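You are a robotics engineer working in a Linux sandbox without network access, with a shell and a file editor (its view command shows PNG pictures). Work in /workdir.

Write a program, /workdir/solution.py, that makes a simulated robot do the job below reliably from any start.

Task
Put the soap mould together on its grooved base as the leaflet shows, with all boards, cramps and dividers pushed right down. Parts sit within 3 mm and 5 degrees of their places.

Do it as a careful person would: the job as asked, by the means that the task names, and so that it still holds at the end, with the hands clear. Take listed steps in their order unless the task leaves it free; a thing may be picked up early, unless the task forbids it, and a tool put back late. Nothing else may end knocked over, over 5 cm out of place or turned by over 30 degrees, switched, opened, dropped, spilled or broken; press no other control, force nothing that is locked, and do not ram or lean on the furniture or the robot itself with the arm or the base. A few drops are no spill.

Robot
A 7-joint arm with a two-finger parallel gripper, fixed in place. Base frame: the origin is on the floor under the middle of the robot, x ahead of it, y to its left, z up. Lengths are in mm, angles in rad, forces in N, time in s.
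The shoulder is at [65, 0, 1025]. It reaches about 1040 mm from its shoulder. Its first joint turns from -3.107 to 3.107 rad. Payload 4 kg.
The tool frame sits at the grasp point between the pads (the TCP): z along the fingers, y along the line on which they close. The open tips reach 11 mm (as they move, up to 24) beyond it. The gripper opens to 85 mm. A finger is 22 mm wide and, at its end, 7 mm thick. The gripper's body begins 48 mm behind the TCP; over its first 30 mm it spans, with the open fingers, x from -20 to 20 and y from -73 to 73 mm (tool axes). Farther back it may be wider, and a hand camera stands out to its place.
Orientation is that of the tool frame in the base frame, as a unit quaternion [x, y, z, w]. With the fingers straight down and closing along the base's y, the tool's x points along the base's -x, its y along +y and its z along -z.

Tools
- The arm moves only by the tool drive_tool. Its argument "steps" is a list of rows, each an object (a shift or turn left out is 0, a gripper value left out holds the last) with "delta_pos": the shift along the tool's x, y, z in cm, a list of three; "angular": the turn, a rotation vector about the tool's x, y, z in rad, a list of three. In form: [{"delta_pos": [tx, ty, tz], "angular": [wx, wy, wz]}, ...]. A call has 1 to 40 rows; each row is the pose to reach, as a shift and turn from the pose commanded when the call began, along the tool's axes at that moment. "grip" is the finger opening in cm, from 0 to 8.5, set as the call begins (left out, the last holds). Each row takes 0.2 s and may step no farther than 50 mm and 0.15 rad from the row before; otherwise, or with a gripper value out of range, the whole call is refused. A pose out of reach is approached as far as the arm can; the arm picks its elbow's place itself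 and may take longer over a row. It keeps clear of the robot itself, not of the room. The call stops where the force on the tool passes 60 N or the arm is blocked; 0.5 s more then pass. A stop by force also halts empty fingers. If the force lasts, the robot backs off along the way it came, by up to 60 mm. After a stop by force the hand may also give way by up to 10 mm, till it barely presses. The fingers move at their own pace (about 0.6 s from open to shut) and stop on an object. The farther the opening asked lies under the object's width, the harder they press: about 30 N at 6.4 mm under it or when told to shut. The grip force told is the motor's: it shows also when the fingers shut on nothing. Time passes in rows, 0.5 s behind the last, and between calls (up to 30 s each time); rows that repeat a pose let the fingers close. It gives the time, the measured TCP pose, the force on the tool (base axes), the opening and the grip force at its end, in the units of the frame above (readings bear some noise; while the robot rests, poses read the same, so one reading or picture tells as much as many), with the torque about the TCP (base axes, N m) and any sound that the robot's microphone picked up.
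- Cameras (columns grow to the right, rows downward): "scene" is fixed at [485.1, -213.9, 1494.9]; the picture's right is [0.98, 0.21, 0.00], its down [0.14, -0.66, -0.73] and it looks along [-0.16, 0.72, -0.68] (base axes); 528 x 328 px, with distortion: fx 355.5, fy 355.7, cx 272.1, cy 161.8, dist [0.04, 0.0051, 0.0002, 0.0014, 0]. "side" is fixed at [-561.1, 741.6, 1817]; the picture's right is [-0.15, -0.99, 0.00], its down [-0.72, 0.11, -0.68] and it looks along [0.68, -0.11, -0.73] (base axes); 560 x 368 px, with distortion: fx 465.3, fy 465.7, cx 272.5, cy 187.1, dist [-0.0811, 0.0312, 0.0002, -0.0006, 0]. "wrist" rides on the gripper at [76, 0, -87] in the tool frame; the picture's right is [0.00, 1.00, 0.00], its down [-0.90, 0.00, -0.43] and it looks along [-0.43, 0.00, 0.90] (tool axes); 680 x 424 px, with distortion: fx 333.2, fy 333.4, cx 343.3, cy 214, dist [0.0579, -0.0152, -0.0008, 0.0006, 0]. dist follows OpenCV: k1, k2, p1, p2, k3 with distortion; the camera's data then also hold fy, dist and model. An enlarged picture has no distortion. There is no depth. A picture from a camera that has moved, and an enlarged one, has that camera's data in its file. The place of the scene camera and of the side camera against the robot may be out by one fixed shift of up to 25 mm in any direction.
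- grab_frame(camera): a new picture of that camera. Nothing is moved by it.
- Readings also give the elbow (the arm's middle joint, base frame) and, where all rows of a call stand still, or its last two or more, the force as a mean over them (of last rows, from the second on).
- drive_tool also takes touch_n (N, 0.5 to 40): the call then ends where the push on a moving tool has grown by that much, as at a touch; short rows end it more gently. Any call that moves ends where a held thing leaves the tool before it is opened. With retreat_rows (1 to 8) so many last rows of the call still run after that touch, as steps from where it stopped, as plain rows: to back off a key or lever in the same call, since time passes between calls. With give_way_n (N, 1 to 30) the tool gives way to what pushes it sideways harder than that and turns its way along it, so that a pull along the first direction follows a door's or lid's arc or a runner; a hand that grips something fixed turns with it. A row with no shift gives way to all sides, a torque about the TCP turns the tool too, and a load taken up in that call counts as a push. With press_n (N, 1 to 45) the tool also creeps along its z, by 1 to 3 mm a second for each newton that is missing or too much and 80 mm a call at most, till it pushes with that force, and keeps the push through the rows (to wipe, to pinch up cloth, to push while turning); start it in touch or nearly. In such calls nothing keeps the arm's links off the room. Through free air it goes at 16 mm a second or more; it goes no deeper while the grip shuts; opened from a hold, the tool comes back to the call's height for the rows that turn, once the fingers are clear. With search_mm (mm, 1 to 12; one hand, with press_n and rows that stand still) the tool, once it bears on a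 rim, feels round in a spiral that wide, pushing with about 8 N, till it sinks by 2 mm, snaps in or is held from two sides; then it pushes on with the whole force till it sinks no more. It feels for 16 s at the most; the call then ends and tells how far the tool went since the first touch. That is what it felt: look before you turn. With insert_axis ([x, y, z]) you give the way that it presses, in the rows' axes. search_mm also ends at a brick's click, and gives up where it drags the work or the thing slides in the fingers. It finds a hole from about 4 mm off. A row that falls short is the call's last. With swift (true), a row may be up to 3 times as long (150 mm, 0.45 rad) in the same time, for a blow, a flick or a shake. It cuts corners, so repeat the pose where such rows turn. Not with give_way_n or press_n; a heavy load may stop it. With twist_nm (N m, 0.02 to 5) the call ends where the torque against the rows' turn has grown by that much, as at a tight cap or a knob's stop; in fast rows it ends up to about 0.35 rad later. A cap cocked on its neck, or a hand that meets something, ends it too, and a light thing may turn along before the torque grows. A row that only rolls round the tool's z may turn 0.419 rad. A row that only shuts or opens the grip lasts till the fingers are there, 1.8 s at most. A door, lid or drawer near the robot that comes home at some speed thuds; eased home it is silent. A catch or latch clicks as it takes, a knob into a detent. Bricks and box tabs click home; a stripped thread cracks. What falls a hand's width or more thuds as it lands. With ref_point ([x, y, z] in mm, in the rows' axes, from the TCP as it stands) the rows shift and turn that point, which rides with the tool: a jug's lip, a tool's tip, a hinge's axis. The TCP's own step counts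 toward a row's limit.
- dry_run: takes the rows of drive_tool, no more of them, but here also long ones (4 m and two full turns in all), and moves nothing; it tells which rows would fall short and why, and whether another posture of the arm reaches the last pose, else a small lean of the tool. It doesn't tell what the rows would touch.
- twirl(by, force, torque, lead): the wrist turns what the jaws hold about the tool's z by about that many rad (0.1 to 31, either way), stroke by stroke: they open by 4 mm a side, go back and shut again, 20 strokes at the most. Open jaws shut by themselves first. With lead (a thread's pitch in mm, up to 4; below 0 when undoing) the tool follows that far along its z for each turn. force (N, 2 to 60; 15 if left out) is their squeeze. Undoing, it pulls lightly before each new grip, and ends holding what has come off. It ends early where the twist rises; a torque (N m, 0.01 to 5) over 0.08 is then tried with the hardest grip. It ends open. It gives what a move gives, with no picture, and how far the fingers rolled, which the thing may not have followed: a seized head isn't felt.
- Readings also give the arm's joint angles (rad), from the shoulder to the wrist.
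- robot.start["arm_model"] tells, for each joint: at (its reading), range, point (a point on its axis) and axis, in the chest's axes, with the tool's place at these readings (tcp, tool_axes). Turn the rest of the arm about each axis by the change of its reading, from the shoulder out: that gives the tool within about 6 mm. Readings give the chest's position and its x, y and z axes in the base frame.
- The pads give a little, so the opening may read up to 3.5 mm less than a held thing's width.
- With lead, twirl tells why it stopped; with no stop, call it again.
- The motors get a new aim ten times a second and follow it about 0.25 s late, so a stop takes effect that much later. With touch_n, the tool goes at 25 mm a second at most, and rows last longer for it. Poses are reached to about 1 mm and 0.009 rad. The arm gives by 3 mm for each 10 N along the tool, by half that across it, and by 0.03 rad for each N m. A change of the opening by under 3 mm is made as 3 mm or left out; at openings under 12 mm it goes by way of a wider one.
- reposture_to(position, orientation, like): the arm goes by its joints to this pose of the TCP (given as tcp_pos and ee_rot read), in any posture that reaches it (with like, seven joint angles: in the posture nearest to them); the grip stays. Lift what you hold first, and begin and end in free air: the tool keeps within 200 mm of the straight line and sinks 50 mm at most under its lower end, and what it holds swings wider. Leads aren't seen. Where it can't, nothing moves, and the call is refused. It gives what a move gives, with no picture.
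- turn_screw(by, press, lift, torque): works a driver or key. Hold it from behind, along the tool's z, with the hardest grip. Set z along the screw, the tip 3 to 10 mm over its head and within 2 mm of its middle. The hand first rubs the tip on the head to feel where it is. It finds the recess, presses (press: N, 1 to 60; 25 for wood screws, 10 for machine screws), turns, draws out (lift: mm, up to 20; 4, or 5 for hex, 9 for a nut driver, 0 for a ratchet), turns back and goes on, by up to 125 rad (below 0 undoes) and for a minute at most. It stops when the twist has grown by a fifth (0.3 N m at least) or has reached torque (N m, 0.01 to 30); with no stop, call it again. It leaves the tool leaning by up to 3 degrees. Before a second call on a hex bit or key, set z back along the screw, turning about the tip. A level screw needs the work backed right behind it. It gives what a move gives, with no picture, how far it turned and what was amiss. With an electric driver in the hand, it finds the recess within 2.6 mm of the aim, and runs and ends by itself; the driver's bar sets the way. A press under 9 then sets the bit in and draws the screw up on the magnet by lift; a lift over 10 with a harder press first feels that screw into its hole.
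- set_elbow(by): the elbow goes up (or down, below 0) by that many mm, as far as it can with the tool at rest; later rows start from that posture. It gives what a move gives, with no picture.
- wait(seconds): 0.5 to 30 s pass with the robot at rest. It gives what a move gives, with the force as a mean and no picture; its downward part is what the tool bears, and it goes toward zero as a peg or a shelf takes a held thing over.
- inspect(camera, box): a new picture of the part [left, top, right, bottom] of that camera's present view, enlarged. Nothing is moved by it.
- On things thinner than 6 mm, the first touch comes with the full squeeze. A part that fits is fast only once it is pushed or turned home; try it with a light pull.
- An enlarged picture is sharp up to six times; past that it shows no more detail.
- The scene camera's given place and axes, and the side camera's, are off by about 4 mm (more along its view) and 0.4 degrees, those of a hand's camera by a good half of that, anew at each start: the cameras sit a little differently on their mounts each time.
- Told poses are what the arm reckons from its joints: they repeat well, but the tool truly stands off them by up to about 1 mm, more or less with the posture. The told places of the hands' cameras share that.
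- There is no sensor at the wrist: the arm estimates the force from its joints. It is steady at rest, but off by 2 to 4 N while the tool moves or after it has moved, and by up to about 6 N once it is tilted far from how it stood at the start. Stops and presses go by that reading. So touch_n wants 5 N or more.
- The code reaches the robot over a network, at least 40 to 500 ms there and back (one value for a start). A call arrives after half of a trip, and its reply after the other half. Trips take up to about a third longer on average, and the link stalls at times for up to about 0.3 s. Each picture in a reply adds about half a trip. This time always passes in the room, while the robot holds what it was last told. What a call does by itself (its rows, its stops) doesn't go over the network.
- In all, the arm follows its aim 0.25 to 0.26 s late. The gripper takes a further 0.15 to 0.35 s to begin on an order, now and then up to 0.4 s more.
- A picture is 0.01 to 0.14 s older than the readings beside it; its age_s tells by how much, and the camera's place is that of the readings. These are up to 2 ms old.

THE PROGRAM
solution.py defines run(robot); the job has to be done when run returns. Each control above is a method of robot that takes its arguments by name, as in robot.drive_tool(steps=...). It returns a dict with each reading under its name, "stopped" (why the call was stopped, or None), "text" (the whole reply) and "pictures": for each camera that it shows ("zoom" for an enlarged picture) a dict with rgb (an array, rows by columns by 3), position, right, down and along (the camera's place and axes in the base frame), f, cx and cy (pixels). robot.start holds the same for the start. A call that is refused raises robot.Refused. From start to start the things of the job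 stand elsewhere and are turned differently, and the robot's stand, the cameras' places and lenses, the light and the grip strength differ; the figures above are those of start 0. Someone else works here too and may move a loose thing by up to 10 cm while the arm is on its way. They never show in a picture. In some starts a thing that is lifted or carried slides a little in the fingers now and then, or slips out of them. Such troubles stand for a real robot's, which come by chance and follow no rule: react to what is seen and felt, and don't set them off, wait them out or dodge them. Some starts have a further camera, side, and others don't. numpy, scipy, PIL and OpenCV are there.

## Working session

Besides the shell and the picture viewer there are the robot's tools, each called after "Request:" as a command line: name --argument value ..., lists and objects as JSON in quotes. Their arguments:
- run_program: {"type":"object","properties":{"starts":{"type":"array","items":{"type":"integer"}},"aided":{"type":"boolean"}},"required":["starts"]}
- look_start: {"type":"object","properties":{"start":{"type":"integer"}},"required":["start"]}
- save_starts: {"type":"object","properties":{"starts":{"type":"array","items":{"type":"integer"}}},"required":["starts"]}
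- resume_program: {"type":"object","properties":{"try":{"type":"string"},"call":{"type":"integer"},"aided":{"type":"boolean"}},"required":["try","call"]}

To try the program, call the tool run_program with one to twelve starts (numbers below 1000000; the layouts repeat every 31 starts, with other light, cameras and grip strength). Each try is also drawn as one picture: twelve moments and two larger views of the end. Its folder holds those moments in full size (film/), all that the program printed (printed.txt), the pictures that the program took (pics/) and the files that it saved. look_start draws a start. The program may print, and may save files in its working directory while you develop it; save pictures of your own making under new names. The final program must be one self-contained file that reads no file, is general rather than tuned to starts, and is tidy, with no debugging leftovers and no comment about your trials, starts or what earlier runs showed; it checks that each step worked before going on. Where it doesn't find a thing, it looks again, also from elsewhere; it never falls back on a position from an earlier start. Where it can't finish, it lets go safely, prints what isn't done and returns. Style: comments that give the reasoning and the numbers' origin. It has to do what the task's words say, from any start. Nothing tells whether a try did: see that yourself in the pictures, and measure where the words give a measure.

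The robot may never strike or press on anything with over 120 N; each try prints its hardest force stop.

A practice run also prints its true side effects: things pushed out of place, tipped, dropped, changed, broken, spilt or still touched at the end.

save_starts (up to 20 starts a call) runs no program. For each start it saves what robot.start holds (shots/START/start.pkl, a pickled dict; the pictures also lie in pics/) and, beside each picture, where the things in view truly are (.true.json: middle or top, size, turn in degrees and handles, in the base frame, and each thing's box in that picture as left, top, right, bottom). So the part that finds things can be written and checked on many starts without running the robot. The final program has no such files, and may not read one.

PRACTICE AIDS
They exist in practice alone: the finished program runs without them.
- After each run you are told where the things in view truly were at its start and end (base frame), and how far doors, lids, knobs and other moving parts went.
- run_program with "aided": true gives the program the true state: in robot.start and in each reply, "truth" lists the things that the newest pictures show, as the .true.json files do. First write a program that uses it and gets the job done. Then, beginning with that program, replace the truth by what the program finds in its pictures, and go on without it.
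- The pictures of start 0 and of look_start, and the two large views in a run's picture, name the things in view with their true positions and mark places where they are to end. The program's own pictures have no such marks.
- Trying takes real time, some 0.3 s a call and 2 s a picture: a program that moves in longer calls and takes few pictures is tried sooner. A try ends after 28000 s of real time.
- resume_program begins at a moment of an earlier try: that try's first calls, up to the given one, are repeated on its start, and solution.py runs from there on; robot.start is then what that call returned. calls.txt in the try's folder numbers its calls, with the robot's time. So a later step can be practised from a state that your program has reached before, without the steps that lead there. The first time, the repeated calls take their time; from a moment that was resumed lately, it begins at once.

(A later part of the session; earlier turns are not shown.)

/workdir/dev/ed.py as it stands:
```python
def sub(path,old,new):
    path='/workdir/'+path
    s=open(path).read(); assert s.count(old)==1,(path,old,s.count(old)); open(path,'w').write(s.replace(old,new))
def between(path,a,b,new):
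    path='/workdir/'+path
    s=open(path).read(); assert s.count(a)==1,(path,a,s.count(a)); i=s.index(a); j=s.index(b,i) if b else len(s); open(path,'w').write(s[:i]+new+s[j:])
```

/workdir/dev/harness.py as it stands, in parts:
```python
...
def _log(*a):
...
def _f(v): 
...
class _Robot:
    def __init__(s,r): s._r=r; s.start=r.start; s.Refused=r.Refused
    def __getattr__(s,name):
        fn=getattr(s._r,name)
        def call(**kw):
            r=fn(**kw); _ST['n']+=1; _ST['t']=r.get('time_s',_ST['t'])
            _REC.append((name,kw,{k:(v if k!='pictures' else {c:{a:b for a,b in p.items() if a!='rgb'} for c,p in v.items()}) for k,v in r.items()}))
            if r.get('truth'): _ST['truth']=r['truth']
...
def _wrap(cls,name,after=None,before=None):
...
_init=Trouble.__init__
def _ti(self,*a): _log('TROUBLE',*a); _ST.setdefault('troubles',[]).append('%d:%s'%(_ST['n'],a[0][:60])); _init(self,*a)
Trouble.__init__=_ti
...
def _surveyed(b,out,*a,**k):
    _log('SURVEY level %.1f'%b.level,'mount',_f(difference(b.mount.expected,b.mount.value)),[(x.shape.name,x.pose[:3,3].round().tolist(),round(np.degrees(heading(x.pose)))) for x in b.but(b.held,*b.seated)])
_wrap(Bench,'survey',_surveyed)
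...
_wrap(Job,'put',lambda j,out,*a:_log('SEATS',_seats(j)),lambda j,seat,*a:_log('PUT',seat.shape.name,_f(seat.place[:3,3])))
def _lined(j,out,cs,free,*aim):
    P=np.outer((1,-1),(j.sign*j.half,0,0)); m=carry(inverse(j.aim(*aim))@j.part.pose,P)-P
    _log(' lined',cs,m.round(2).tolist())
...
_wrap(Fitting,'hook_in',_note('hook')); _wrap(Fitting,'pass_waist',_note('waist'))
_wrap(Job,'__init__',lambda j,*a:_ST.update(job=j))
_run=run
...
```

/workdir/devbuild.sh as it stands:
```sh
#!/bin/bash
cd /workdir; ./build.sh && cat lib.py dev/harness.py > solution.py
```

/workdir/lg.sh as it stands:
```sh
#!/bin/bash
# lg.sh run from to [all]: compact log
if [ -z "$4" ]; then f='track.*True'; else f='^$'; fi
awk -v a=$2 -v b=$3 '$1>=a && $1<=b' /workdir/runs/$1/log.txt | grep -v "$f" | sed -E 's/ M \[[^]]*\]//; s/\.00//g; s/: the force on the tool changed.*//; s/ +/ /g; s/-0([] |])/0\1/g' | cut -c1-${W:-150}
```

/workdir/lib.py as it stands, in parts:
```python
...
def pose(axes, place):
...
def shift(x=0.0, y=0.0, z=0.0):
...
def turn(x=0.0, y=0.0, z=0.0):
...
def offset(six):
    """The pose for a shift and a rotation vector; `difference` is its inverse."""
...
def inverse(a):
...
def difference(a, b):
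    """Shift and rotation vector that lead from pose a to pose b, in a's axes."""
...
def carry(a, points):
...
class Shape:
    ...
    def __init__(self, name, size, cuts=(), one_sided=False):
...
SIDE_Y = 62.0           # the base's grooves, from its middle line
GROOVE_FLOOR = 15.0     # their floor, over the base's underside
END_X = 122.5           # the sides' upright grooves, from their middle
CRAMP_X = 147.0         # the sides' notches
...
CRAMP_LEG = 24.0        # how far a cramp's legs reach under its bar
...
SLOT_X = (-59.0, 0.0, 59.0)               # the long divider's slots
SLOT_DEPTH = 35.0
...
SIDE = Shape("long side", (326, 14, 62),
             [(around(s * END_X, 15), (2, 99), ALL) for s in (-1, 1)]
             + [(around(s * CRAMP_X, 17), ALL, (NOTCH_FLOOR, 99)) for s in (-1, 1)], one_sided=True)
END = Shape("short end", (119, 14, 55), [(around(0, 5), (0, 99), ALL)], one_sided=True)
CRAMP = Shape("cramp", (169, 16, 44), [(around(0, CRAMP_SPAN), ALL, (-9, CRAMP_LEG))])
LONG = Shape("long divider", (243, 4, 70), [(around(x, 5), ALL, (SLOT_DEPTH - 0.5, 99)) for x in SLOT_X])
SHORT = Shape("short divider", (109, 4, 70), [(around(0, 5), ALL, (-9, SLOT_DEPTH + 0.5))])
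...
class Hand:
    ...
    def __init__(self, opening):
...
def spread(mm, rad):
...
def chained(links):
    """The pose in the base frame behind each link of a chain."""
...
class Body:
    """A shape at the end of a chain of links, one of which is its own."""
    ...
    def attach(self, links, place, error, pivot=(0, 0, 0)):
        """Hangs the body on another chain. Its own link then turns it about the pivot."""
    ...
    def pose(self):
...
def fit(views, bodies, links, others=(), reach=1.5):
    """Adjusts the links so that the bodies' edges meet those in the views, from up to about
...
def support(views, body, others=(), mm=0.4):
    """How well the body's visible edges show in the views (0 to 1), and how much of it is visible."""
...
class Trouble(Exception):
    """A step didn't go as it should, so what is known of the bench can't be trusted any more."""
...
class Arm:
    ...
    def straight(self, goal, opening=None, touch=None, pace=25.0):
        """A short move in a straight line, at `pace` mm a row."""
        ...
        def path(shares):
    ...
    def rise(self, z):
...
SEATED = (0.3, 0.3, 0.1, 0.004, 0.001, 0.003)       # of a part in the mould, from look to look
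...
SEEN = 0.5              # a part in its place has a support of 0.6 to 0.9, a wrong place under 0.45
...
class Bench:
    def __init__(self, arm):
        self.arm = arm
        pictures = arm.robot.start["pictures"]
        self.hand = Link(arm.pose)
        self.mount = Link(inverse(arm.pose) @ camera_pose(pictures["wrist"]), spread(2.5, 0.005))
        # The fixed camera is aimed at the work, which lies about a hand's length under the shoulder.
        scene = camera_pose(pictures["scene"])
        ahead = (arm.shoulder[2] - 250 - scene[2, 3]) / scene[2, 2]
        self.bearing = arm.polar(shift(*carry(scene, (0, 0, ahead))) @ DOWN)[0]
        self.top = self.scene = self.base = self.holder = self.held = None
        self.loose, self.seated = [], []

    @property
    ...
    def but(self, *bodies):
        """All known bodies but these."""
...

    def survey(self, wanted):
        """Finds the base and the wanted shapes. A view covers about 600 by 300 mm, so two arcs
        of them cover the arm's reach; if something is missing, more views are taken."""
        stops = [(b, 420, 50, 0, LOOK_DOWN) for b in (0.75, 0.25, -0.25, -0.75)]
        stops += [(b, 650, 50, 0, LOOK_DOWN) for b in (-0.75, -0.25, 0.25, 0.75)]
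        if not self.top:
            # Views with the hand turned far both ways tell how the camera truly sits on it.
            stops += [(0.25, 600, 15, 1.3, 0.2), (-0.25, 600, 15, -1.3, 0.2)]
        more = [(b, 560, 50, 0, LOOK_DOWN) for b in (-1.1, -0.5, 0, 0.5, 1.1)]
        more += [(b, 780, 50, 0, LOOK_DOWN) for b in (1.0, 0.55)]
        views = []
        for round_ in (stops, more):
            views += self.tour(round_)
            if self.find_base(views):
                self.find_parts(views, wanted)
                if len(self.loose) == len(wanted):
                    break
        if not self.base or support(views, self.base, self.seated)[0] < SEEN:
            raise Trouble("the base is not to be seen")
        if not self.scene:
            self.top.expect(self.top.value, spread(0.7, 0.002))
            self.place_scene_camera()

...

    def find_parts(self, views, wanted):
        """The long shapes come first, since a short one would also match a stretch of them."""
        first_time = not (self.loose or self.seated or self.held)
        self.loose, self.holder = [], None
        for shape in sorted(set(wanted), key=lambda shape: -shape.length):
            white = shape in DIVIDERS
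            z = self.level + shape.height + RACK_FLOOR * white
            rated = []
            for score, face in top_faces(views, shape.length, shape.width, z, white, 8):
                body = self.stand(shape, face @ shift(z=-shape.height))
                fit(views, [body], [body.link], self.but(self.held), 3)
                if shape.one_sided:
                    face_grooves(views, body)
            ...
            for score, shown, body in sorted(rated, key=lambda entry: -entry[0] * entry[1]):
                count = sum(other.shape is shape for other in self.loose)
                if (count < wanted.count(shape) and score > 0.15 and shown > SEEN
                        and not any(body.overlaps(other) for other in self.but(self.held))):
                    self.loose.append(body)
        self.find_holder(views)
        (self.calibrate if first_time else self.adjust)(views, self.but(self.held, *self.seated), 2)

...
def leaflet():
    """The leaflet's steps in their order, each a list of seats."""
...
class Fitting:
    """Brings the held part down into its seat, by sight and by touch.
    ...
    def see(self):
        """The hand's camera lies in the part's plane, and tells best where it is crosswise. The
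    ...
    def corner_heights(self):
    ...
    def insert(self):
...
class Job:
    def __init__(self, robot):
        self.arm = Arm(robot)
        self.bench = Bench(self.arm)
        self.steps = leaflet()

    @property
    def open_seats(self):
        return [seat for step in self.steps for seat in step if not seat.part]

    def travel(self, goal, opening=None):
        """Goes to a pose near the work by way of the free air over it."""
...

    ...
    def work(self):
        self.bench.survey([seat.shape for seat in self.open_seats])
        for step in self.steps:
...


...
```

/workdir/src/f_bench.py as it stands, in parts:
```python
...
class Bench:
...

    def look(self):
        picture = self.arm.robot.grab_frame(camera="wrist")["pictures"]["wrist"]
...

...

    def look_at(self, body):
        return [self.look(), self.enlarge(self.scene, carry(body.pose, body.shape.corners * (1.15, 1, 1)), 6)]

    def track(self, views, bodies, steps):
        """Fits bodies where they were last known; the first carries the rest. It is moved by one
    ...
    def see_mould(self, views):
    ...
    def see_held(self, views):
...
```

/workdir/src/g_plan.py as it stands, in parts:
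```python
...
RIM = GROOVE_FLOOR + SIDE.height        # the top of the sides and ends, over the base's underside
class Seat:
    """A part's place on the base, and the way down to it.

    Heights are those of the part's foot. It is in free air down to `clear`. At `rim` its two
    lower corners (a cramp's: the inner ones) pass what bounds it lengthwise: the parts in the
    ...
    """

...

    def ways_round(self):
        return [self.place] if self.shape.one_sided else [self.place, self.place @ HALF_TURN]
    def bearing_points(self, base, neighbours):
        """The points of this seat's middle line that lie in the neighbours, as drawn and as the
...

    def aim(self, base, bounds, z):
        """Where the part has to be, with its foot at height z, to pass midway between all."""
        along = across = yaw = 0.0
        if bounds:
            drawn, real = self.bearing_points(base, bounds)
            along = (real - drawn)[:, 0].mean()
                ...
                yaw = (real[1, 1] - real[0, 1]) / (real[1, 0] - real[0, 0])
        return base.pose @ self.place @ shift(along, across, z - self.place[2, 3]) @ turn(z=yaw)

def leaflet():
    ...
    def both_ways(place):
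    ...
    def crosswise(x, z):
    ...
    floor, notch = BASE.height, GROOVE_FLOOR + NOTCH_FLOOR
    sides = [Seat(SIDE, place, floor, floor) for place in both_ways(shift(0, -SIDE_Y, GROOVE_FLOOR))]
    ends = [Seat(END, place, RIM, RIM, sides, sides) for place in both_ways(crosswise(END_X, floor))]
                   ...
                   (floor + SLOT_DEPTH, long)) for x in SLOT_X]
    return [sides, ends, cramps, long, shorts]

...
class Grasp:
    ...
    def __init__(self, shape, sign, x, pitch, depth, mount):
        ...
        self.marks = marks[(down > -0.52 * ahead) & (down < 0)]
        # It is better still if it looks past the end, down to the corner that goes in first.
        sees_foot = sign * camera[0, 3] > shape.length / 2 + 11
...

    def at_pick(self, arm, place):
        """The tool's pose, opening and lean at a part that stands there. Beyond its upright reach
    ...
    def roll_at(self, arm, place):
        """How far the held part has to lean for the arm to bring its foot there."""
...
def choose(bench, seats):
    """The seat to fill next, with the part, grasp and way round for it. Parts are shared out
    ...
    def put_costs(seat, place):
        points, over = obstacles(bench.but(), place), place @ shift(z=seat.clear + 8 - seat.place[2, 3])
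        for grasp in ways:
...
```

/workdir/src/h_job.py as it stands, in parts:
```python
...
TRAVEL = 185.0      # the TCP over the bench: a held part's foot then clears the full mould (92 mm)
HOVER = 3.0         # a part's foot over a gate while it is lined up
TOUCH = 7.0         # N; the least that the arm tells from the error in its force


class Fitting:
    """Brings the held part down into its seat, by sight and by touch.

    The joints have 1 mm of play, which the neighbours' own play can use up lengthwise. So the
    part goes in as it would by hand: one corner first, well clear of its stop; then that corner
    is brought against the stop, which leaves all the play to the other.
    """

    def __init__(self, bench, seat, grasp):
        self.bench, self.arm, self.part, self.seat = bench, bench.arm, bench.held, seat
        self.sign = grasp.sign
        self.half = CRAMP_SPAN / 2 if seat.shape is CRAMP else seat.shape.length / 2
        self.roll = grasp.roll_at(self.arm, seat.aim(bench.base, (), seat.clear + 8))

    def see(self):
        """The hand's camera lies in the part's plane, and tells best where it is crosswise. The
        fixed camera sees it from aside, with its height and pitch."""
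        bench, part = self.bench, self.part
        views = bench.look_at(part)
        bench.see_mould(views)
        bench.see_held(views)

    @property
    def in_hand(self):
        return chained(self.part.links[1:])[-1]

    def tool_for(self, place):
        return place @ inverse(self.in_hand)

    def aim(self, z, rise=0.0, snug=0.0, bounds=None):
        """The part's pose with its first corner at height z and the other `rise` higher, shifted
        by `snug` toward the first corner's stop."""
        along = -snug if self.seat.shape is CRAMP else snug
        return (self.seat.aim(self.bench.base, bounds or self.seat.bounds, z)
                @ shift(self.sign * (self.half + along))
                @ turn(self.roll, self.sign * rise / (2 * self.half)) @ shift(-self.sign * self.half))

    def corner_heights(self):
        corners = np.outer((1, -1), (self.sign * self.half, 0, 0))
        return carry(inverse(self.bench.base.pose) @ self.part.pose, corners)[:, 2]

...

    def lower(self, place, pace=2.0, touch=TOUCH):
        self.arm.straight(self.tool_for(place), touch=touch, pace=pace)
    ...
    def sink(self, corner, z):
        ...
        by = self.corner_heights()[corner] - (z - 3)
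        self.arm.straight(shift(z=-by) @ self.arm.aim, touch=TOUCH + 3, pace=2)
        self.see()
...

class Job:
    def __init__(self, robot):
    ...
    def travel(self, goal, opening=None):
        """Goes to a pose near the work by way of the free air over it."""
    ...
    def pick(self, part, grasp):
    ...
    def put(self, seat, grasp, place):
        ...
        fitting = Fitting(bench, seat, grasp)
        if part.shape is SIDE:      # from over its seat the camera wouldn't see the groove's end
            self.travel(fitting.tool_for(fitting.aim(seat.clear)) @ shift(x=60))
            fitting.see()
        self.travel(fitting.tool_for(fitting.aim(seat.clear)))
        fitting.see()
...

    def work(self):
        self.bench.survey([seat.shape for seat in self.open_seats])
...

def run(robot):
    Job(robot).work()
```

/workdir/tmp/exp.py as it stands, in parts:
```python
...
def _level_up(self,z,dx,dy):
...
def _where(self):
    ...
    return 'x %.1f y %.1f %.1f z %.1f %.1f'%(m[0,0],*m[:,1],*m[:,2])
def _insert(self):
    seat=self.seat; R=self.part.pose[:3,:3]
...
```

```bash
cd /workdir
cat > tmp/e1.py <<'E'
import sys; sys.path.insert(0,'dev')
from ed import *
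f='src/f_bench.py'
sub(f,'''    def __init__(self, arm):
        self.arm = arm
''','''    def __init__(self, arm, seats):
        self.arm, self.seats = arm, seats
''')
sub(f,'''        self.loose, self.seated = [], []
''','''        self.loose = []

    @property
    def seated(self):
        return [seat.part for seat in self.seats if seat.part]

    @property
    def missing(self):
        """The shapes of the kit whose place isn't known."""
        shapes = [seat.shape for seat in self.seats if not seat.part]
        for part in self.loose + [self.held] * bool(self.held):
            shapes.remove(part.shape)
        return shapes
''')
sub(f,"def survey(self, wanted):","def survey(self):")
sub(f,"Finds the base and the wanted shapes.","Finds the base and the parts.")
sub(f,'''                self.find_parts(views, wanted)
                if len(self.loose) == len(wanted):
''','''                self.find_seated(views)
                self.find_parts(views)
                if not self.missing:
''')
between(f,"    def find_parts(self","            white = shape in",'''    def find_seated(self, views):
        self.loose, self.holder = [], None
        for seat in self.seats:
            part = seat.part or Body(seat.shape, self.base.links)
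            part.attach(self.base.links, seat.place, SEATED)
            fit(views, [part], [part.link], self.but(part, self.held), 2)
            seat.part = part if support(views, part, self.but(part, self.held))[0] > SEEN else None

    def find_parts(self, views):
        """The long shapes come first, since a short one would also match a stretch of them."""
        for shape in sorted(set(self.missing), key=lambda shape: -shape.length):
''')
sub(f,'''                count = sum(other.shape is shape for other in self.loose)
                if (count < wanted.count(shape) and score''','''                if (shape in self.missing and score''')
sub(f,"(self.calibrate if first_time else self.adjust)(views, self.but(self.held, *self.seated), 2)","(self.adjust if self.scene else self.calibrate)(views, self.but(self.held), 2)")
f='src/h_job.py'
between(f,"        self.bench = Bench(self.arm)","    def travel",'''        self.steps = leaflet()
        self.bench = Bench(self.arm, sum(self.steps, []))

''')
sub(f,"survey([seat.shape for seat in self.open_seats])","survey()")
sub('dev/harness.py',"    def __init__(s,r): s._r=r; s.start=r.start; s.Refused=r.Refused\n",'''    def __init__(s,r):
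        s._r=r; s.start=dict(r.start); s.Refused=r.Refused
        if 'arm_model' not in s.start or 'scene' not in s.start.get('pictures',{}):
            s.start.update(r.wait(seconds=0.5)); s.start.setdefault('arm_model',{'point':[[60,0,0],[60,0,0]]})
            s.start['pictures']={c:s.grab_frame(camera=c)['pictures'][c] for c in ('scene','wrist')}
''')
sub('dev/harness.py',"for x in b.but(b.held,*b.seated)])","for x in b.but(b.held,*b.seated)],'seated',len(b.seated))")
s=open('tmp/exp.py').read()
i=s.index('def _insert')
s=s[:i]+'''def _sides(self):
    b=inverse(self.bench.base.pose@self.seat.place); out=[]
    for o in self.seat.bounds:
        x=(inverse(o.place)@self.seat.place)[0,3]
        out.append(carry(b@o.part.pose,(x,-7,62))[::2]-(0,32))
    return _f(np.concatenate(sorted(out,key=lambda p:-p[0]*self.sign)))
def _insert(self):
    seat=self.seat; R=self.part.pose[:3,:3]; s=self.sign
    for dx,dy in _PROBES:
        _level_up(self,seat.clear+3,dx*s,dy); f=self.arm.force
        _log('EXP',dx,dy,'sign',s,_where(self),_sides(self))
        for k in range(_N):
            self.arm.straight(shift(z=-5 if k==0 else -2)@self.arm.aim,pace=1.5); self.see()
            _log('EXP    ',_where(self),_sides(self),'F',_f((self.arm.force-f)@R))
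            if self.corner_heights().max()<seat.rim-2: break
        self.arm.straight(shift(z=seat.clear+5-self.corner_heights().min())@self.arm.aim,pace=4)
    raise Trouble('end')
Fitting.insert=_insert
_N=8; _PROBES=((1.2,4),(-1.8,-4),(1.2,0))
'''
open('tmp/exp2.py','w').write(s)
E
python3 tmp/e1.py; ./build.sh; cat lib.py dev/harness.py tmp/exp2.py > solution.py; grep "PICK cramp" runs/021_start23/log.txt; sed -n '300,302p' runs/021_start23/calls.txt | cut -c1-150; python3 -c "
import pickle
print(pickle.load(open('/workdir/shots/23/start.pkl','rb'))['arm_model']['point'][:2])"
```

```text
 310  432.4 PICK cramp [415.2 143.6 739.5] x 10 pitch -0.15 depth 10 roll 0.00
300 416.8 s drive_tool
301 417.2 s grab_frame
302 418.7 s drive_tool
[[60.0, 0.0, -128.4], [64.8, -2.4, 0.0]]
```

Request:
resume_program --try "021_start23" --call 310 --aided true

```text
start 23: the program ran to its end; ended at 666 s after 145 calls; force stops 0; side effects: mould cramp0 is still touched; picture: runs/022_start23/film.png
truly, at the start (base frame, mm): grooved mould base middle [419.0, 379.0, 752.0], turned -53.0 degrees; long mould side middle [281.0, 546.0, 772.0], turned 39.0 degrees; short mould end middle [98.0, 593.0, 768.0], turned -49.0 degrees; dark wooden cramp middle [416.0, 142.0, 763.0], turned 42.0 degrees; long mould side middle [257.0, 626.0, 772.0], turned 38.0 degrees; short mould end middle [166.0, 738.0, 768.0], turned 10.0 degrees; dark wooden cramp middle [299.0, 214.0, 763.0], turned 43.0 degrees; long white divider middle [630.0, 171.0, 784.0], turned 36.0 degrees; short white divider middle [657.0, 134.0, 784.0], turned -54.0 degrees; short white divider middle [683.0, 98.0, 784.0], turned -54.0 degrees; short white divider middle [710.0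, 62.0, 784.0], turned -54.0 degrees
truly, at the end (base frame, mm): grooved mould base middle [419.0, 379.0, 752.0], turned -53.0 degrees; long mould side middle [370.0, 341.0, 787.0], turned -53.0 degrees; short mould end middle [344.0, 476.0, 790.0], turned -52.0 degrees; dark wooden cramp middle [330.0, 496.0, 850.0], turned 127.0 degrees; long mould side middle [468.0, 417.0, 790.0], turned 127.0 degrees; short mould end middle [493.0, 281.0, 790.0], turned 128.0 degrees; dark wooden cramp middle [299.0, 214.0, 763.0], turned 43.0 degrees; long white divider middle [630.0, 171.0, 784.0], turned 36.0 degrees; short white divider middle [657.0, 134.0, 784.0], turned -54.0 degrees; short white divider middle [683.0, 98.0, 784.0], turned -54.0 degrees; short white divider middle [710.0, 62.0, 784.0], turned -54.0 degrees; leaflet middle [639.0, 615.0, 874.0], turned -60.0 degrees
n.py", line 1280, in put
    fitting.insert()
    ~~~~~~~~~~~~~~^^
  File "solution.py", line 1416, in _insert
    raise Trouble('end')
<run_path>.Trouble: end

real 281 s ['144:end']
```

```bash
cd /workdir && grep -h "EXP\|PICK\|TROUB\|SURV" runs/022_*/log.txt | cut -c13-440
```

```text
SURVEY level 739.8 mount [-2.78 0.66 -1.24|-1 3 -1] [('base', [419.0, 380.0, 740.0], 127), ('long divider', [631.0, 173.0, 748.0], 36), ('cramp', [416.0, 144.0, 740.0], 132), ('cramp', [299.0, 216.0, 740.0], 133), ('short divider', [684.0, 100.0, 748.0], 36), ('short divider', [657.0, 136.0, 748.0], 36), ('short divider', [710.0, 63.0, 748.0], 36), ('holder', [670.0, 118.0, 740.0], 126)] seated 4
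PICK cramp [415.8 143.9 739.7] x 10 pitch -0.15 depth 10 roll 0.00
EXP 1.2 4 sign 1 x 1.1 y 3.7 3.9 z 11.6 11.8 [69.2 -0.0 -69.3 -0.0]
EXP     x 0.5 y 3.5 3.9 z 6.5 7.2 [69.1 -0.0 -69.0 -0.0] F [0.0 -0.2 2.0]
EXP     x 0.2 y 3.5 3.7 z 4.3 4.5 [69.0 -0.0 -69.1 -0.0] F [0.9 -0.3 1.9]
EXP     x 0.1 y 3.3 3.5 z 1.9 2.2 [69.1 -0.0 -69.0 -0.0] F [1.3 -0.3 2.4]
EXP     x 0.3 y 3.2 3.1 z -0.2 -0.3 [68.9 -0.1 -69.2 -0.0] F [0.5 -0.4 2.3]
EXP     x 0.7 y 3.3 3.4 z -1.8 -1.7 [68.9 -0.0 -69.1 -0.0] F [0.8 -0.8 1.9]
EXP     x 0.6 y 3.5 3.3 z -4.0 -4.0 [68.9 -0.1 -69.2 -0.0] F [0.9 -0.3 2.4]
EXP -1.8 -4 sign 1 x -1.7 y -4.2 -4.0 z 11.8 11.9 [69.3 0.1 -68.9 -0.0]
EXP     x -1.1 y -4.5 -4.3 z 5.5 6.4 [69.0 0.2 -68.7 -0.0] F [-1.0 0.7 0.3]
EXP     x -1.0 y -4.4 -4.3 z 4.4 5.4 [69.1 0.1 -68.7 -0.0] F [-0.5 1.1 0.9]
EXP     x -1.0 y -4.5 -4.5 z 2.2 2.9 [69.0 0.1 -68.6 -0.0] F [-0.2 1.0 0.5]
EXP     x -0.9 y -4.7 -4.5 z -0.1 0.6 [68.9 0.1 -68.7 -0.0] F [-0.1 0.5 0.3]
EXP     x -1.0 y -4.9 -4.5 z -1.3 -0.5 [68.9 0.0 -68.7 -0.0] F [0.1 0.7 0.6]
EXP     x -0.9 y -4.9 -4.7 z -3.5 -3.0 [68.8 0.0 -68.8 0.0] F [0.0 1.0 0.7]
EXP 1.2 0 sign 1 x 1.3 y -0.4 -0.0 z 11.0 11.1 [69.0 -0.0 -68.8 0.0]
EXP     x 1.2 y -0.5 -0.3 z 6.0 6.1 [69.1 0.0 -68.8 -0.0] F [-0.4 0.4 1.3]
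EXP     x 0.8 y -0.8 -0.6 z 4.1 4.6 [69.0 0.0 -69.0 0.0] F [-0.2 0.7 2.1]
EXP     x 0.7 y -0.9 -0.7 z 2.6 3.3 [69.1 0.0 -69.0 -0.0] F [-0.3 0.2 2.6]
EXP     x 0.7 y -0.9 -0.6 z 0.1 2.0 [69.1 0.0 -68.9 -0.0] F [-1.3 0.5 2.9]
EXP     x 0.1 y -1.1 -0.7 z -2.6 1.6 [69.0 0.0 -70.0 0.0] F [-0.2 0.9 3.7]
EXP     x -0.2 y -1.2 -0.4 z -5.4 1.5 [69.0 0.0 -70.3 0.0] F [-0.6 0.9 4.1]
EXP     x -0.2 y -1.5 -0.4 z -7.5 1.3 [68.5 0.0 -70.5 0.0] F [0.3 1.4 4.6]
EXP     x -0.2 y -1.8 -0.6 z -9.8 1.0 [68.2 0.0 -70.4 0.0] F [1.0 2.0 5.5]
TROUBLE end
```

```bash
cd /workdir
cat > tmp/e1.py <<'E'
import sys; sys.path.insert(0,'dev')
from ed import *
f='src/g_plan.py'
between(f,"    Heights are those of","    def ways_round",'''    `gates` are the heights of the part's foot, from the top down, at which it enters a joint.
    The parts in the seats `bounds` hold it lengthwise, and those in `guides` crosswise.
    """

    def __init__(self, shape, place, gates, bounds=(), guides=()):
        self.shape, self.place, self.gates, self.floor = shape, place, gates, place[2, 3]
        self.bounds, self.guides = bounds, guides
        self.part = None

''')
sub(f,"def aim(self, base, bounds, z):","def aim(self, base, z):")
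sub(f,'''        if bounds:
            drawn, real = self.bearing_points(base, bounds)''','''        if self.bounds:
            drawn, real = self.bearing_points(base, self.bounds)''')
sub(f,"z - self.place[2, 3])","z - self.floor)")
between(f,"    sides = [Seat(","    return [sides",'''    sides = [Seat(SIDE, place, [floor]) for place in both_ways(shift(0, -SIDE_Y, GROOVE_FLOOR))]
    ends = [Seat(END, place, [RIM], sides, sides) for place in both_ways(crosswise(END_X, floor))]
    cramps = [Seat(CRAMP, place, [RIM, RIM - CRAMP_LEG], sides, sides)
              for place in both_ways(crosswise(CRAMP_X, notch - CRAMP_LEG))]
    long = [Seat(LONG, shift(z=floor), [RIM], ends, ends)]
    shorts = [Seat(SHORT, crosswise(x, floor), [floor + LONG.height, RIM, floor + SLOT_DEPTH],
                   sides + 2 * long, long) for x in SLOT_X]
''')
between(f,"        # It is better still","    def at_pick",'''        self.cost = 12 * abs(pitch) + abs(x) / 6 - depth / 2

''')
sub(f,"shift(z=seat.clear + 8 - seat.place[2, 3])","shift(z=seat.gates[0] + 8 - seat.floor)")
f='src/h_job.py'
between(f,"class Fitting:","class Job:",'''class Fitting:
    """Brings the held part down into its seat, by sight and by touch.

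    The joints have 1 mm of play, and their eased edges take a part from about 1.3 mm off. A
    corner that catches turns the part between the pads before the arm feels it, so the part
    goes down in short strokes with a look after each.
    """

    def __init__(self, bench, seat, grasp):
        self.bench, self.arm, self.part, self.seat = bench, bench.arm, bench.held, seat
        self.corners = np.outer((1, -1), (seat.shape.length / 2, 0, 0))
        self.roll = grasp.roll_at(self.arm, seat.aim(bench.base, seat.gates[0] + 8))

    def see(self):
        views = self.bench.look_at(self.part)
        self.bench.see_mould(views)
        self.bench.see_held(views)

    def aim(self, z):
        """The part's pose with its foot at height z. A cramp's legs would wedge in the notches,
        so they go over the sides 4 mm beside them."""
        aside = 4 * (self.seat.shape is CRAMP and z > self.seat.gates[1] + 8)
        return self.seat.aim(self.bench.base, z) @ shift(y=aside) @ turn(x=self.roll)

    def heights(self):
        return carry(inverse(self.bench.base.pose) @ self.part.pose, self.corners)[:, 2]

    def line_up(self, z):
        """Each move ends up to a millimetre off at the corners, so it takes turns of moving and
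        looking till one falls well."""
        trim = np.zeros(6)
        for turns in range(10):
            # Rocking the part a little about its foot makes the arm's steps fall differently.
            rock = turn(x=0.006 * np.sin(2.4 * turns))
            self.arm.straight(self.bench.tool_for(self.aim(z) @ offset(trim) @ rock), pace=12)
            if turns % 5 == 0:
                self.see()
            else:
                self.bench.look()
            miss = inverse(self.aim(z)) @ self.part.pose
            allowed = np.multiply((0.4, 0.45, 1.3), 1 + 0.12 * turns)
            if (abs(carry(miss, self.corners) - self.corners) < allowed).all():
                return
            limit = np.array(spread(1.0, 0.006))
            trim = np.clip(trim + 0.6 * difference(miss, np.eye(4)) * (1, 1, 1, 0, 1, 1), -limit, limit)

    def sink(self, z):
        """Lowers the part straight down, just as it is lined up; tells whether it got to height z.
        At the floor it goes on by 4 mm, which the arm's give turns into a push of 12 N."""
        by = self.heights().mean() - z + 4 * (z == self.seat.floor)
        self.arm.straight(shift(z=-by) @ self.arm.aim, touch=PUSH, pace=2.5)
        self.see()
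        return self.heights().max() < z + (1.8 if z == self.seat.floor else 3)

    def insert(self):
        seat = self.seat
        hovers = [gate + HOVER for gate in seat.gates]
        stops = hovers + [gate - 6 for gate in seat.gates if gate > seat.floor + 9] + [seat.floor]
        z, setbacks = hovers[0], 0
        self.line_up(z)
        while z > seat.floor:
            z = max([z - STROKE] + [stop for stop in stops if stop < z])
            if not self.sink(z):
                setbacks += 1
                if setbacks > 5:
                    raise Trouble(f"the {seat.shape.name} doesn't go down")
                # Lifting frees a corner that has caught.
                self.arm.straight(shift(z=4) @ self.arm.aim, pace=2.5)
                z = self.heights().max() + HOVER
                self.line_up(z)
            elif z in hovers:
                self.line_up(z)


''')
sub(f,"TOUCH = 7.0         # N; the least that the arm tells from the error in its force","STROKE = 18.0       # the longest stroke\nTOUCH = 10.0        # N; well over the error in the arm's force\nPUSH = 14.0         # N; the hardest push on a part")
sub(f,"touch=TOUCH + 3","touch=TOUCH")
between(f,"        if part.shape is SIDE: ","        fitting.see()\n        fitting.insert()",'''        self.travel(bench.tool_for(fitting.aim(seat.gates[0])))
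''')
between(f,"    def work(self):","def run(",'''    def assemble(self):
        self.bench.survey()
        for step in self.steps:
            while seats := [seat for seat in step if not seat.part]:
                if not self.bench.held:
                    self.seat, part, self.grasp, self.place = choose(self.bench, seats)
                    self.pick(part, self.grasp)
                self.put(self.seat, self.grasp, self.place)

    def work(self):
        for _ in range(3):
            try:
                self.assemble()
                break
            except Trouble:
                if self.arm.opening < 1:
                    self.bench.held = None
        self.arm.rise(self.bench.level + TRAVEL + 60)


''')
f='src/f_bench.py'
sub(f,"    def look(self):",'''    def tool_for(self, place):
        """The tool's pose that brings the held part to a place."""
        return place @ inverse(chained(self.held.links[1:])[-1])

    def look(self):''')
sub(f,"    def look_at(self, body):\n",'''    def look_at(self, body):
        """The hand's camera lies in a held part's plane, and tells best where it is crosswise. The
        fixed camera sees it from aside, with its height and pitch."""
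''')
between('dev/harness.py',"def _lined","_wrap(Job,'__init__'",'''def _where(j,z):
    m=carry(inverse(j.aim(z))@j.part.pose,j.corners)-j.corners
    return 'x %.1f y %.1f %.1f z %.1f %.1f'%(m[0,0],*m[:,1],*m[:,2])
_wrap(Fitting,'line_up',lambda j,out,z:_log(' lined %.0f'%z,_where(j,z)))
def _sunk(j,out,z):
    _log(' sunk %.0f'%z,_where(j,z),'F',_f(j.arm.force@j.part.pose[:3,:3]),'' if out else 'MISS')
    if not out: _ST.setdefault('troubles',[]).append('%d:%s@%.0f'%(_ST['n'],j.part.shape.name[-7:],z))
_wrap(Fitting,'sink',_sunk)
_wrap(Bench,'place_scene_camera',lambda b,out:_log('SCENE',_f(difference(b.scene.links[1].expected,b.scene.links[1].value))))
''')
sub('dev/harness.py',"a[0][:60]))","a[0].replace('the arm stopped (stopped in ','').replace('the ','')[:40]))")
E
python3 tmp/e1.py; ./devbuild.sh
```

```text
(no output)
```

Request:
run_program --starts '[23,0,2,5,14,16]' --aided true

```text
start 23: the program ran to its end; ended at 498 s after 310 calls; force stops 0; side effects: mould cramp0 is still touched; picture: runs/023_start23/film.png
truly, at the start (base frame, mm): grooved mould base middle [419.0, 379.0, 752.0], turned -53.0 degrees; long mould side middle [281.0, 546.0, 772.0], turned 39.0 degrees; short mould end middle [98.0, 593.0, 768.0], turned -49.0 degrees; dark wooden cramp middle [416.0, 142.0, 763.0], turned 42.0 degrees; long mould side middle [257.0, 626.0, 772.0], turned 38.0 degrees; short mould end middle [166.0, 738.0, 768.0], turned 10.0 degrees; dark wooden cramp middle [299.0, 214.0, 763.0], turned 43.0 degrees; long white divider middle [630.0, 171.0, 784.0], turned 36.0 degrees; short white divider middle [657.0, 134.0, 784.0], turned -54.0 degrees; short white divider middle [683.0, 98.0, 784.0], turned -54.0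 degrees; short white divider middle [710.0, 62.0, 784.0], turned -54.0 degrees
truly, at the end (base frame, mm): grooved mould base middle [420.0, 380.0, 752.0], turned -53.0 degrees; long mould side middle [463.0, 426.0, 791.0], turned 127.0 degrees; short mould end middle [486.0, 292.0, 791.0], turned 125.0 degrees; dark wooden cramp middle [216.0, 770.0, 1039.0], turned -11.0 degrees; long mould side middle [361.0, 354.0, 791.0], turned -53.0 degrees; short mould end middle [338.0, 489.0, 791.0], turned -55.0 degrees; dark wooden cramp middle [299.0, 214.0, 763.0], turned 43.0 degrees; long white divider middle [630.0, 171.0, 784.0], turned 36.0 degrees; short white divider middle [657.0, 134.0, 784.0], turned -54.0 degrees; short white divider middle [683.0, 98.0, 784.0], turned -54.0 degrees; short white divider middle [710.0, 62.0, 784.0], turned -54.0 degrees
real 619 s ['198:cramp@45', '207:cramp@45', '218:cramp@45', '227:cramp@45', '240:cramp@45', '249:cramp@45', "249:cramp doesn't go down", '280:base is not to be seen', '310:base is not to be seen']

start 0: the program ran to its end; ended at 397 s after 303 calls; force stops 0; side effects: mould spine is still touched; picture: runs/023_start0/film.png
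truly, at the start (base frame, mm): grooved mould base middle [446.0, 563.0, 753.0], turned -46.0 degrees; long mould side middle [242.0, 668.0, 773.0], turned 53.0 degrees; short mould end middle [53.0, 782.0, 769.0], turned 26.0 degrees; dark wooden cramp middle [412.0, 373.0, 764.0], turned 66.0 degrees; long mould side middle [187.0, 683.0, 773.0], turned 49.0 degrees; short mould end middle [98.0, 676.0, 769.0], turned -35.0 degrees; dark wooden cramp middle [271.0, 522.0, 764.0], turned 44.0 degrees; long white divider middle [594.0, 336.0, 785.0], turned 32.0 degrees; short white divider middle [618.0, 298.0, 785.0], turned -58.0 degrees; short white divider middle [641.0, 260.0, 785.0], turned -58.0 degrees; short white divider middle [665.0, 221.0, 785.0], turned -58.0 degrees
truly, at the end (base frame, mm): grooved mould base middle [446.0, 563.0, 753.0], turned -46.0 degrees; long mould side middle [402.0, 520.0, 788.0], turned -46.0 degrees; short mould end middle [-15.0, 702.0, 919.0], turned 99.0 degrees; dark wooden cramp middle [549.0, 457.0, 809.0], turned 134.0 degrees; long mould side middle [491.0, 606.0, 788.0], turned 134.0 degrees; short mould end middle [533.0, 475.0, 791.0], turned 134.0 degrees; dark wooden cramp middle [344.0, 668.0, 809.0], turned 134.0 degrees; long white divider middle [-24.0, 793.0, 1030.0], turned 96.0 degrees; short white divider middle [618.0, 298.0, 785.0], turned -58.0 degrees; short white divider middle [641.0, 260.0, 785.0], turned -58.0 degrees; short white divider middle [665.0, 221.0, 785.0], turned -58.0 degrees
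t.pose @ inverse(other.place), drawn[-1]))
                                           ^^^^^^^^^^^^^^^
AttributeError: 'NoneType' object has no attribute 'pose'

real 559 s ['247:base is no longer where it was', '271:base is no longer where it was']

start 2: the program ran to its end; ended at 446 s after 403 calls; force stops 0; side effects: mould cramp1 is still touched; picture: runs/023_start2/film.png
truly, at the start (base frame, mm): grooved mould base middle [473.0, 441.0, 753.0], turned -39.0 degrees; long mould side middle [291.0, 584.0, 773.0], turned 50.0 degrees; short mould end middle [210.0, 741.0, 770.0], turned 40.0 degrees; dark wooden cramp middle [471.0, 235.0, 764.0], turned 64.0 degrees; long mould side middle [283.0, 661.0, 773.0], turned 49.0 degrees; short mould end middle [132.0, 637.0, 770.0], turned 121.0 degrees; dark wooden cramp middle [280.0, 387.0, 764.0], turned 15.0 degrees; long white divider middle [639.0, 201.0, 785.0], turned 53.0 degrees; short white divider middle [675.0, 174.0, 785.0], turned -37.0 degrees; short white divider middle [711.0, 147.0, 785.0], turned -37.0 degrees; short white divider middle [747.0, 120.0, 785.0], turned -37.0 degrees; divider holder middle [693.0, 160.0, 757.0], turned -37.0 degrees; leaflet middle [650.0, 589.0, 875.0], turned -46.0 degrees
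truly, at the end (base frame, mm): grooved mould base middle [472.0, 439.0, 753.0], turned -38.0 degrees; long mould side middle [499.0, 502.0, 821.0], turned 142.0 degrees; short mould end middle [553.0, 375.0, 792.0], turned 143.0 degrees; dark wooden cramp middle [471.0, 235.0, 764.0], turned 64.0 degrees; long mould side middle [417.0, 393.0, 821.0], turned -37.0 degrees; short mould end middle [359.0, 526.0, 792.0], turned -36.0 degrees; dark wooden cramp middle [120.0, 782.0, 1041.0], turned -5.0 degrees; long white divider middle [639.0, 201.0, 785.0], turned 53.0 degrees; short white divider middle [675.0, 174.0, 785.0], turned -37.0 degrees; short white divider middle [711.0, 147.0, 785.0], turned -37.0 degrees; short white divider middle [747.0, 120.0, 785.0], turned -37.0 degrees
t.pose @ inverse(other.place), drawn[-1]))
                                           ^^^^^^^^^^^^^^^
AttributeError: 'NoneType' object has no attribute 'pose'

real 694 s ['190:cramp@45', '199:cramp@56', '231:cramp@45', '240:cramp@45', '253:cramp@45', '264:cramp@45', "264:cramp doesn't go down", '321:cramp@45', '328:cramp@45', '341:cramp@45', '350:cramp@45', '363:cramp@45', '372:cramp@45', "372:cramp doesn't go down"]

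start 5: the program ran to its end; ended at 454 s after 354 calls; force stops 0; side effects: none; picture: runs/023_start5/film.png
truly, at the start (base frame, mm): grooved mould base middle [531.0, 377.0, 748.0], turned -52.0 degrees; long mould side middle [395.0, 570.0, 768.0], turned 45.0 degrees; short mould end middle [105.0, 598.0, 765.0], turned -151.0 degrees; dark wooden cramp middle [450.0, 179.0, 759.0], turned 32.0 degrees; long mould side middle [360.0, 639.0, 768.0], turned 43.0 degrees; short mould end middle [202.0, 709.0, 765.0], turned -1.0 degrees; dark wooden cramp middle [322.0, 339.0, 759.0], turned 53.0 degrees; long white divider middle [696.0, 173.0, 780.0], turned 33.0 degrees; short white divider middle [720.0, 135.0, 780.0], turned -57.0 degrees; short white divider middle [745.0, 97.0, 780.0], turned -57.0 degrees; short white divider middle [770.0, 60.0, 780.0], turned -57.0 degrees
truly, at the end (base frame, mm): grooved mould base middle [531.0, 376.0, 748.0], turned -51.0 degrees; long mould side middle [430.0, 403.0, 798.0], turned -52.0 degrees; short mould end middle [555.0, 346.0, 787.0], turned 129.0 degrees; dark wooden cramp middle [389.0, 555.0, 835.0], turned 129.0 degrees; long mould side middle [527.0, 481.0, 798.0], turned 128.0 degrees; short mould end middle [422.0, 514.0, 766.0], turned -54.0 degrees; dark wooden cramp middle [570.0, 326.0, 806.0], turned 129.0 degrees; long white divider middle [696.0, 173.0, 780.0], turned 33.0 degrees; short white divider middle [720.0, 135.0, 780.0], turned -57.0 degrees; short white divider middle [745.0, 97.0, 780.0], turned -57.0 degrees; short white divider middle [770.0, 60.0, 780.0], turned -57.0 degrees
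real 616 s ['177:cramp@45', '184:cramp@45', '197:cramp@45', '206:cramp@45', '267:cramp@45', '280:cramp@45', '289:cramp@45', '298:cramp@45', '311:cramp@45', '322:cramp@45', "322:cramp doesn't go down", '323:row 7: held thing left tool; commanded p', '354:no long side is to be seen']

start 14: the program ran to its end; ended at 445 s after 338 calls; force stops 0; side effects: mould cramp0 is still touched; picture: runs/023_start14/film.png
truly, at the start (base frame, mm): grooved mould base middle [520.0, 461.0, 747.0], turned -53.0 degrees; long mould side middle [365.0, 632.0, 767.0], turned 44.0 degrees; short mould end middle [166.0, 627.0, 763.0], turned -73.0 degrees; dark wooden cramp middle [462.0, 266.0, 758.0], turned 50.0 degrees; long mould side middle [334.0, 659.0, 767.0], turned 43.0 degrees; short mould end middle [305.0, 712.0, 763.0], turned -61.0 degrees; dark wooden cramp middle [343.0, 413.0, 758.0], turned 46.0 degrees; long white divider middle [671.0, 258.0, 779.0], turned 45.0 degrees; short white divider middle [703.0, 227.0, 779.0], turned -45.0 degrees; short white divider middle [735.0, 195.0, 779.0], turned -45.0 degrees; short white divider middle [767.0, 164.0, 779.0], turned -45.0 degrees; divider holder middle [719.0, 211.0, 751.0], turned -45.0 degrees
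truly, at the end (base frame, mm): grooved mould base middle [522.0, 462.0, 747.0], turned -54.0 degrees; long mould side middle [566.0, 511.0, 813.0], turned 126.0 degrees; short mould end middle [442.0, 574.0, 785.0], turned -52.0 degrees; dark wooden cramp middle [437.0, 581.0, 945.0], turned 127.0 degrees; long mould side middle [467.0, 434.0, 813.0], turned -54.0 degrees; short mould end middle [586.0, 374.0, 786.0], turned 128.0 degrees; dark wooden cramp middle [364.0, 440.0, 744.0], turned -147.0 degrees; long white divider middle [671.0, 258.0, 779.0], turned 45.0 degrees; short white divider middle [703.0, 227.0, 779.0], turned -45.0 degrees; short white divider middle [735.0, 195.0, 779.0], turned -45.0 degrees; short white divider middle [767.0, 164.0, 779.0], turned -45.0 degrees; leaflet middle [783.0, 629.0, 869.0], turned -33.0 degrees
real 567 s ['118:short end is not in fingers', '183:row 4: held thing left tool; commanded p', '245:cramp@45', '254:cramp@45', '278:cramp@45', '289:cramp@45', '313:cramp@45', '337:cramp@45', "337:cramp doesn't go down"]

start 16: the program ran to its end; ended at 385 s after 305 calls; force stops 0; side effects: mould cramp1 is still touched; picture: runs/023_start16/film.png
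truly, at the start (base frame, mm): grooved mould base middle [428.0, 424.0, 749.0], turned -47.0 degrees; long mould side middle [218.0, 534.0, 770.0], turned 44.0 degrees; short mould end middle [10.0, 598.0, 766.0], turned 62.0 degrees; dark wooden cramp middle [457.0, 155.0, 760.0], turned 48.0 degrees; long mould side middle [193.0, 636.0, 770.0], turned 42.0 degrees; short mould end middle [92.0, 681.0, 766.0], turned -73.0 degrees; dark wooden cramp middle [304.0, 307.0, 760.0], turned 61.0 degrees; long white divider middle [595.0, 227.0, 781.0], turned 59.0 degrees; short white divider middle [634.0, 204.0, 781.0], turned -31.0 degrees; short white divider middle [672.0, 181.0, 781.0], turned -31.0 degrees; short white divider middle [711.0, 157.0, 781.0], turned -31.0 degrees; divider holder middle [653.0, 192.0, 753.0], turned -31.0 degrees
truly, at the end (base frame, mm): grooved mould base middle [430.0, 425.0, 749.0], turned -47.0 degrees; long mould side middle [388.0, 379.0, 788.0], turned -47.0 degrees; short mould end middle [518.0, 332.0, 788.0], turned 133.0 degrees; dark wooden cramp middle [457.0, 155.0, 760.0], turned 48.0 degrees; long mould side middle [478.0, 464.0, 788.0], turned 133.0 degrees; short mould end middle [349.0, 511.0, 788.0], turned -47.0 degrees; dark wooden cramp middle [80.0, 790.0, 1041.0], turned 179.0 degrees; long white divider middle [595.0, 227.0, 781.0], turned 59.0 degrees; short white divider middle [634.0, 204.0, 781.0], turned -31.0 degrees; short white divider middle [672.0, 181.0, 781.0], turned -31.0 degrees; short white divider middle [711.0, 157.0, 781.0], turned -31.0 degrees
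t.pose @ inverse(other.place), drawn[-1]))
                                           ^^^^^^^^^^^^^^^
AttributeError: 'NoneType' object has no attribute 'pose'

real 550 s ['189:cramp@45', '212:cramp@45', '230:cramp@45', '250:cramp@45', '261:cramp@45', '274:cramp@45', "274:cramp doesn't go down"]
```

```bash
cd /workdir && for s in 23 0 2 5 14 16; do echo $s; awk '/PUT cramp/{p=1;n=0} p&&/lined 56|sunk 45/&&n++<3' runs/023_start$s/log.txt | cut -c1-5,13-; done; ./lg.sh 023_start23 194 228 | cut -c1-100
```

```text
23
 195  lined 56 x -0.2 y 0.4 0.2 z 0.1 -0.5
 198  sunk 45 x 0.3 y 0.0 -0.3 z 2.4 0.7 F [1.4 0.9 9.4] MISS
 207  sunk 45 x -0.1 y 0.2 -0.5 z 2.2 1.9 F [-0.6 -0.2 4.2] MISS
0
 181  lined 56 x -0.2 y 0.2 0.1 z 0.3 0.4
 184  sunk 45 x -0.2 y -0.1 0.2 z -0.4 0.1 F [-2.2 -0.1 7.4] 
 222  lined 56 x -0.2 y 0.3 0.3 z 0.5 1.0
 225  sunk 45 x -0.2 y 0.0 -0.0 z 0.6 -0.3 F [2.4 0.9 7.5] 
2
 187  lined 56 x 0.2 y 0.0 -0.4 z 1.2 0.3
 190  sunk 45 x 0.3 y -0.2 -0.5 z 12.1 0.8 F [2.4 1.4 15.3] MISS
 228  lined 56 x -0.3 y -0.2 0.3 z 0.0 0.4
 318  lined 56 x -0.0 y -0.5 0.2 z 1.0 1.6
 321  sunk 45 x -0.6 y -0.5 -0.2 z 3.7 2.4 F [0.8 1.3 -0.4] MISS
 328  sunk 45 x -0.4 y -0.3 -0.4 z 3.8 2.6 F [-0.3 2.2 8.3] MISS
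5
 174  lined 56 x -0.3 y -0.1 0.2 z -0.7 -0.4
 177  sunk 45 x -0.5 y 0.1 -0.1 z 6.6 6.1 F [-1.5 0.3 -0.6] MISS
 184  sunk 45 x -0.6 y -0.1 -0.1 z 6.4 5.9 F [-1.7 1.2 -0.3] MISS
 264  lined 56 x 0.1 y -0.0 0.3 z 0.0 0.6
 267  sunk 45 x -0.0 y 0.4 -0.2 z 5.0 2.1 F [3.2 0.6 12.0] MISS
 280  sunk 45 x -0.3 y -0.1 -0.6 z 4.1 1.7 F [3.3 1.2 9.1] MISS
14
 242  lined 56 x 0.1 y 0.5 -0.4 z 0.6 0.1
 245  sunk 45 x 0.4 y -0.4 -0.2 z 5.5 6.8 F [4.7 2.2 14.9] MISS
 254  sunk 45 x 0.6 y -0.1 -0.4 z 5.6 6.0 F [5.4 3.3 9.7] MISS
16
 186  lined 56 x -0.1 y -0.3 -0.3 z 0.3 0.2
 189  sunk 45 x 0.4 y -0.3 -0.2 z 11.2 10.8 F [1.2 1.0 1.1] MISS
 209  lined 56 x -0.4 y -0.5 -0.1 z -0.4 0.4
 194 314.7 drive [0.36 0.48 -0.20|-5 -4 2]x1 F [0.0 0.4 -1.7] w 15.9 
 195 314.7 lined 56 x -0.2 y 0.4 0.2 z 0.1 -0.5
 196 317.5 drive [-0.10 -0.07 14.80|0 0 0]x6 {'touch_n': 14.0} F [-0.5 -1.5 9.4] w 15.9 
 198 317.5 sunk 45 x 0.3 y 0.0 -0.3 z 2.4 0.7 F [1.4 0.9 9.4] MISS
 199 320.2 drive [0.03 0.02 -4|0 0 0]x2 F [0.5 0.5 2.8] w 15.9 
 200 321.4 drive [0.23 -0.31 -5.60|6 7 -2]x1 F [0.1 0.1 -4.1] w 15.9 
 203 323.9 drive [-0.27 0.36 -0.98|-3 2 3]x1 F [0.2 -0.1 -5.0] w 15.9 
 204 323.9 lined 50 x -0.2 y 0.1 -0.4 z -0.1 -0.1
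 205 326.3 drive [-0.14 -0.02 9.30|0 0 0]x4 {'touch_n': 14.0} F [0.4 0.5 4.2] w 15.9 
 207 326.3 sunk 45 x -0.1 y 0.2 -0.5 z 2.2 1.9 F [-0.6 -0.2 4.2] MISS
 208 329.0 drive [0.06 0.01 -4|0 0 0]x2 F [0.9 1.5 -0.9] w 15.9 
 209 330.2 drive [0.15 -0.67 -3.27|1 -1 -2]x1 F [1.3 1.0 -4.8] w 15.9 
 212 332.7 drive [0.24 -0.44 -1.72|-2 3 2]x1 F [1.1 -0.6 -5.7] w 15.9 
 214 334.5 drive [-0.07 0.25 0.03|10 -1 0]x1 F [2.4 -0.8 -5.0] w 15.9 
 215 334.5 lined 50 x 0.2 y 0.2 0.2 z 0.0 0.2
 216 336.9 drive [-0.15 0.07 9.25|0 0 0]x4 {'touch_n': 14.0} F [-0.1 -1.1 5.6] w 15.9 
 218 336.9 sunk 45 x -0.2 y -0.4 -0.8 z 2.2 1.8 F [0.7 0.7 5.6] MISS
 219 339.6 drive [0.06 -0.03 -4|0 0 0]x2 F [0.8 0.9 0.3] w 15.9 
 220 340.8 drive [0.21 -0.04 -3.79|-7 1 0]x1 F [0.4 0.5 -3.2] w 15.9 
 223 343.2 drive [-0.26 -0.01 -1.46|-3 10 10]x1 F [0.3 -0.6 -4.7] w 15.9 
 224 343.2 lined 50 x 0.2 y 0.2 0.0 z -1.0 -0.2
 225 345.6 drive [-0.23 -0.02 8.55|0 0 0]x4 {'touch_n': 14.0} F [0.0 -1.2 5.8] w 15.9 
 227 345.6 sunk 45 x -0.2 y -0.1 -0.2 z 2.0 2.3 F [0.7 0.9 5.8] MISS
 228 348.4 drive [0.11 0.01 -4|0 0 0]x2 F [0.8 0.5 0.9] w 15.9 
```

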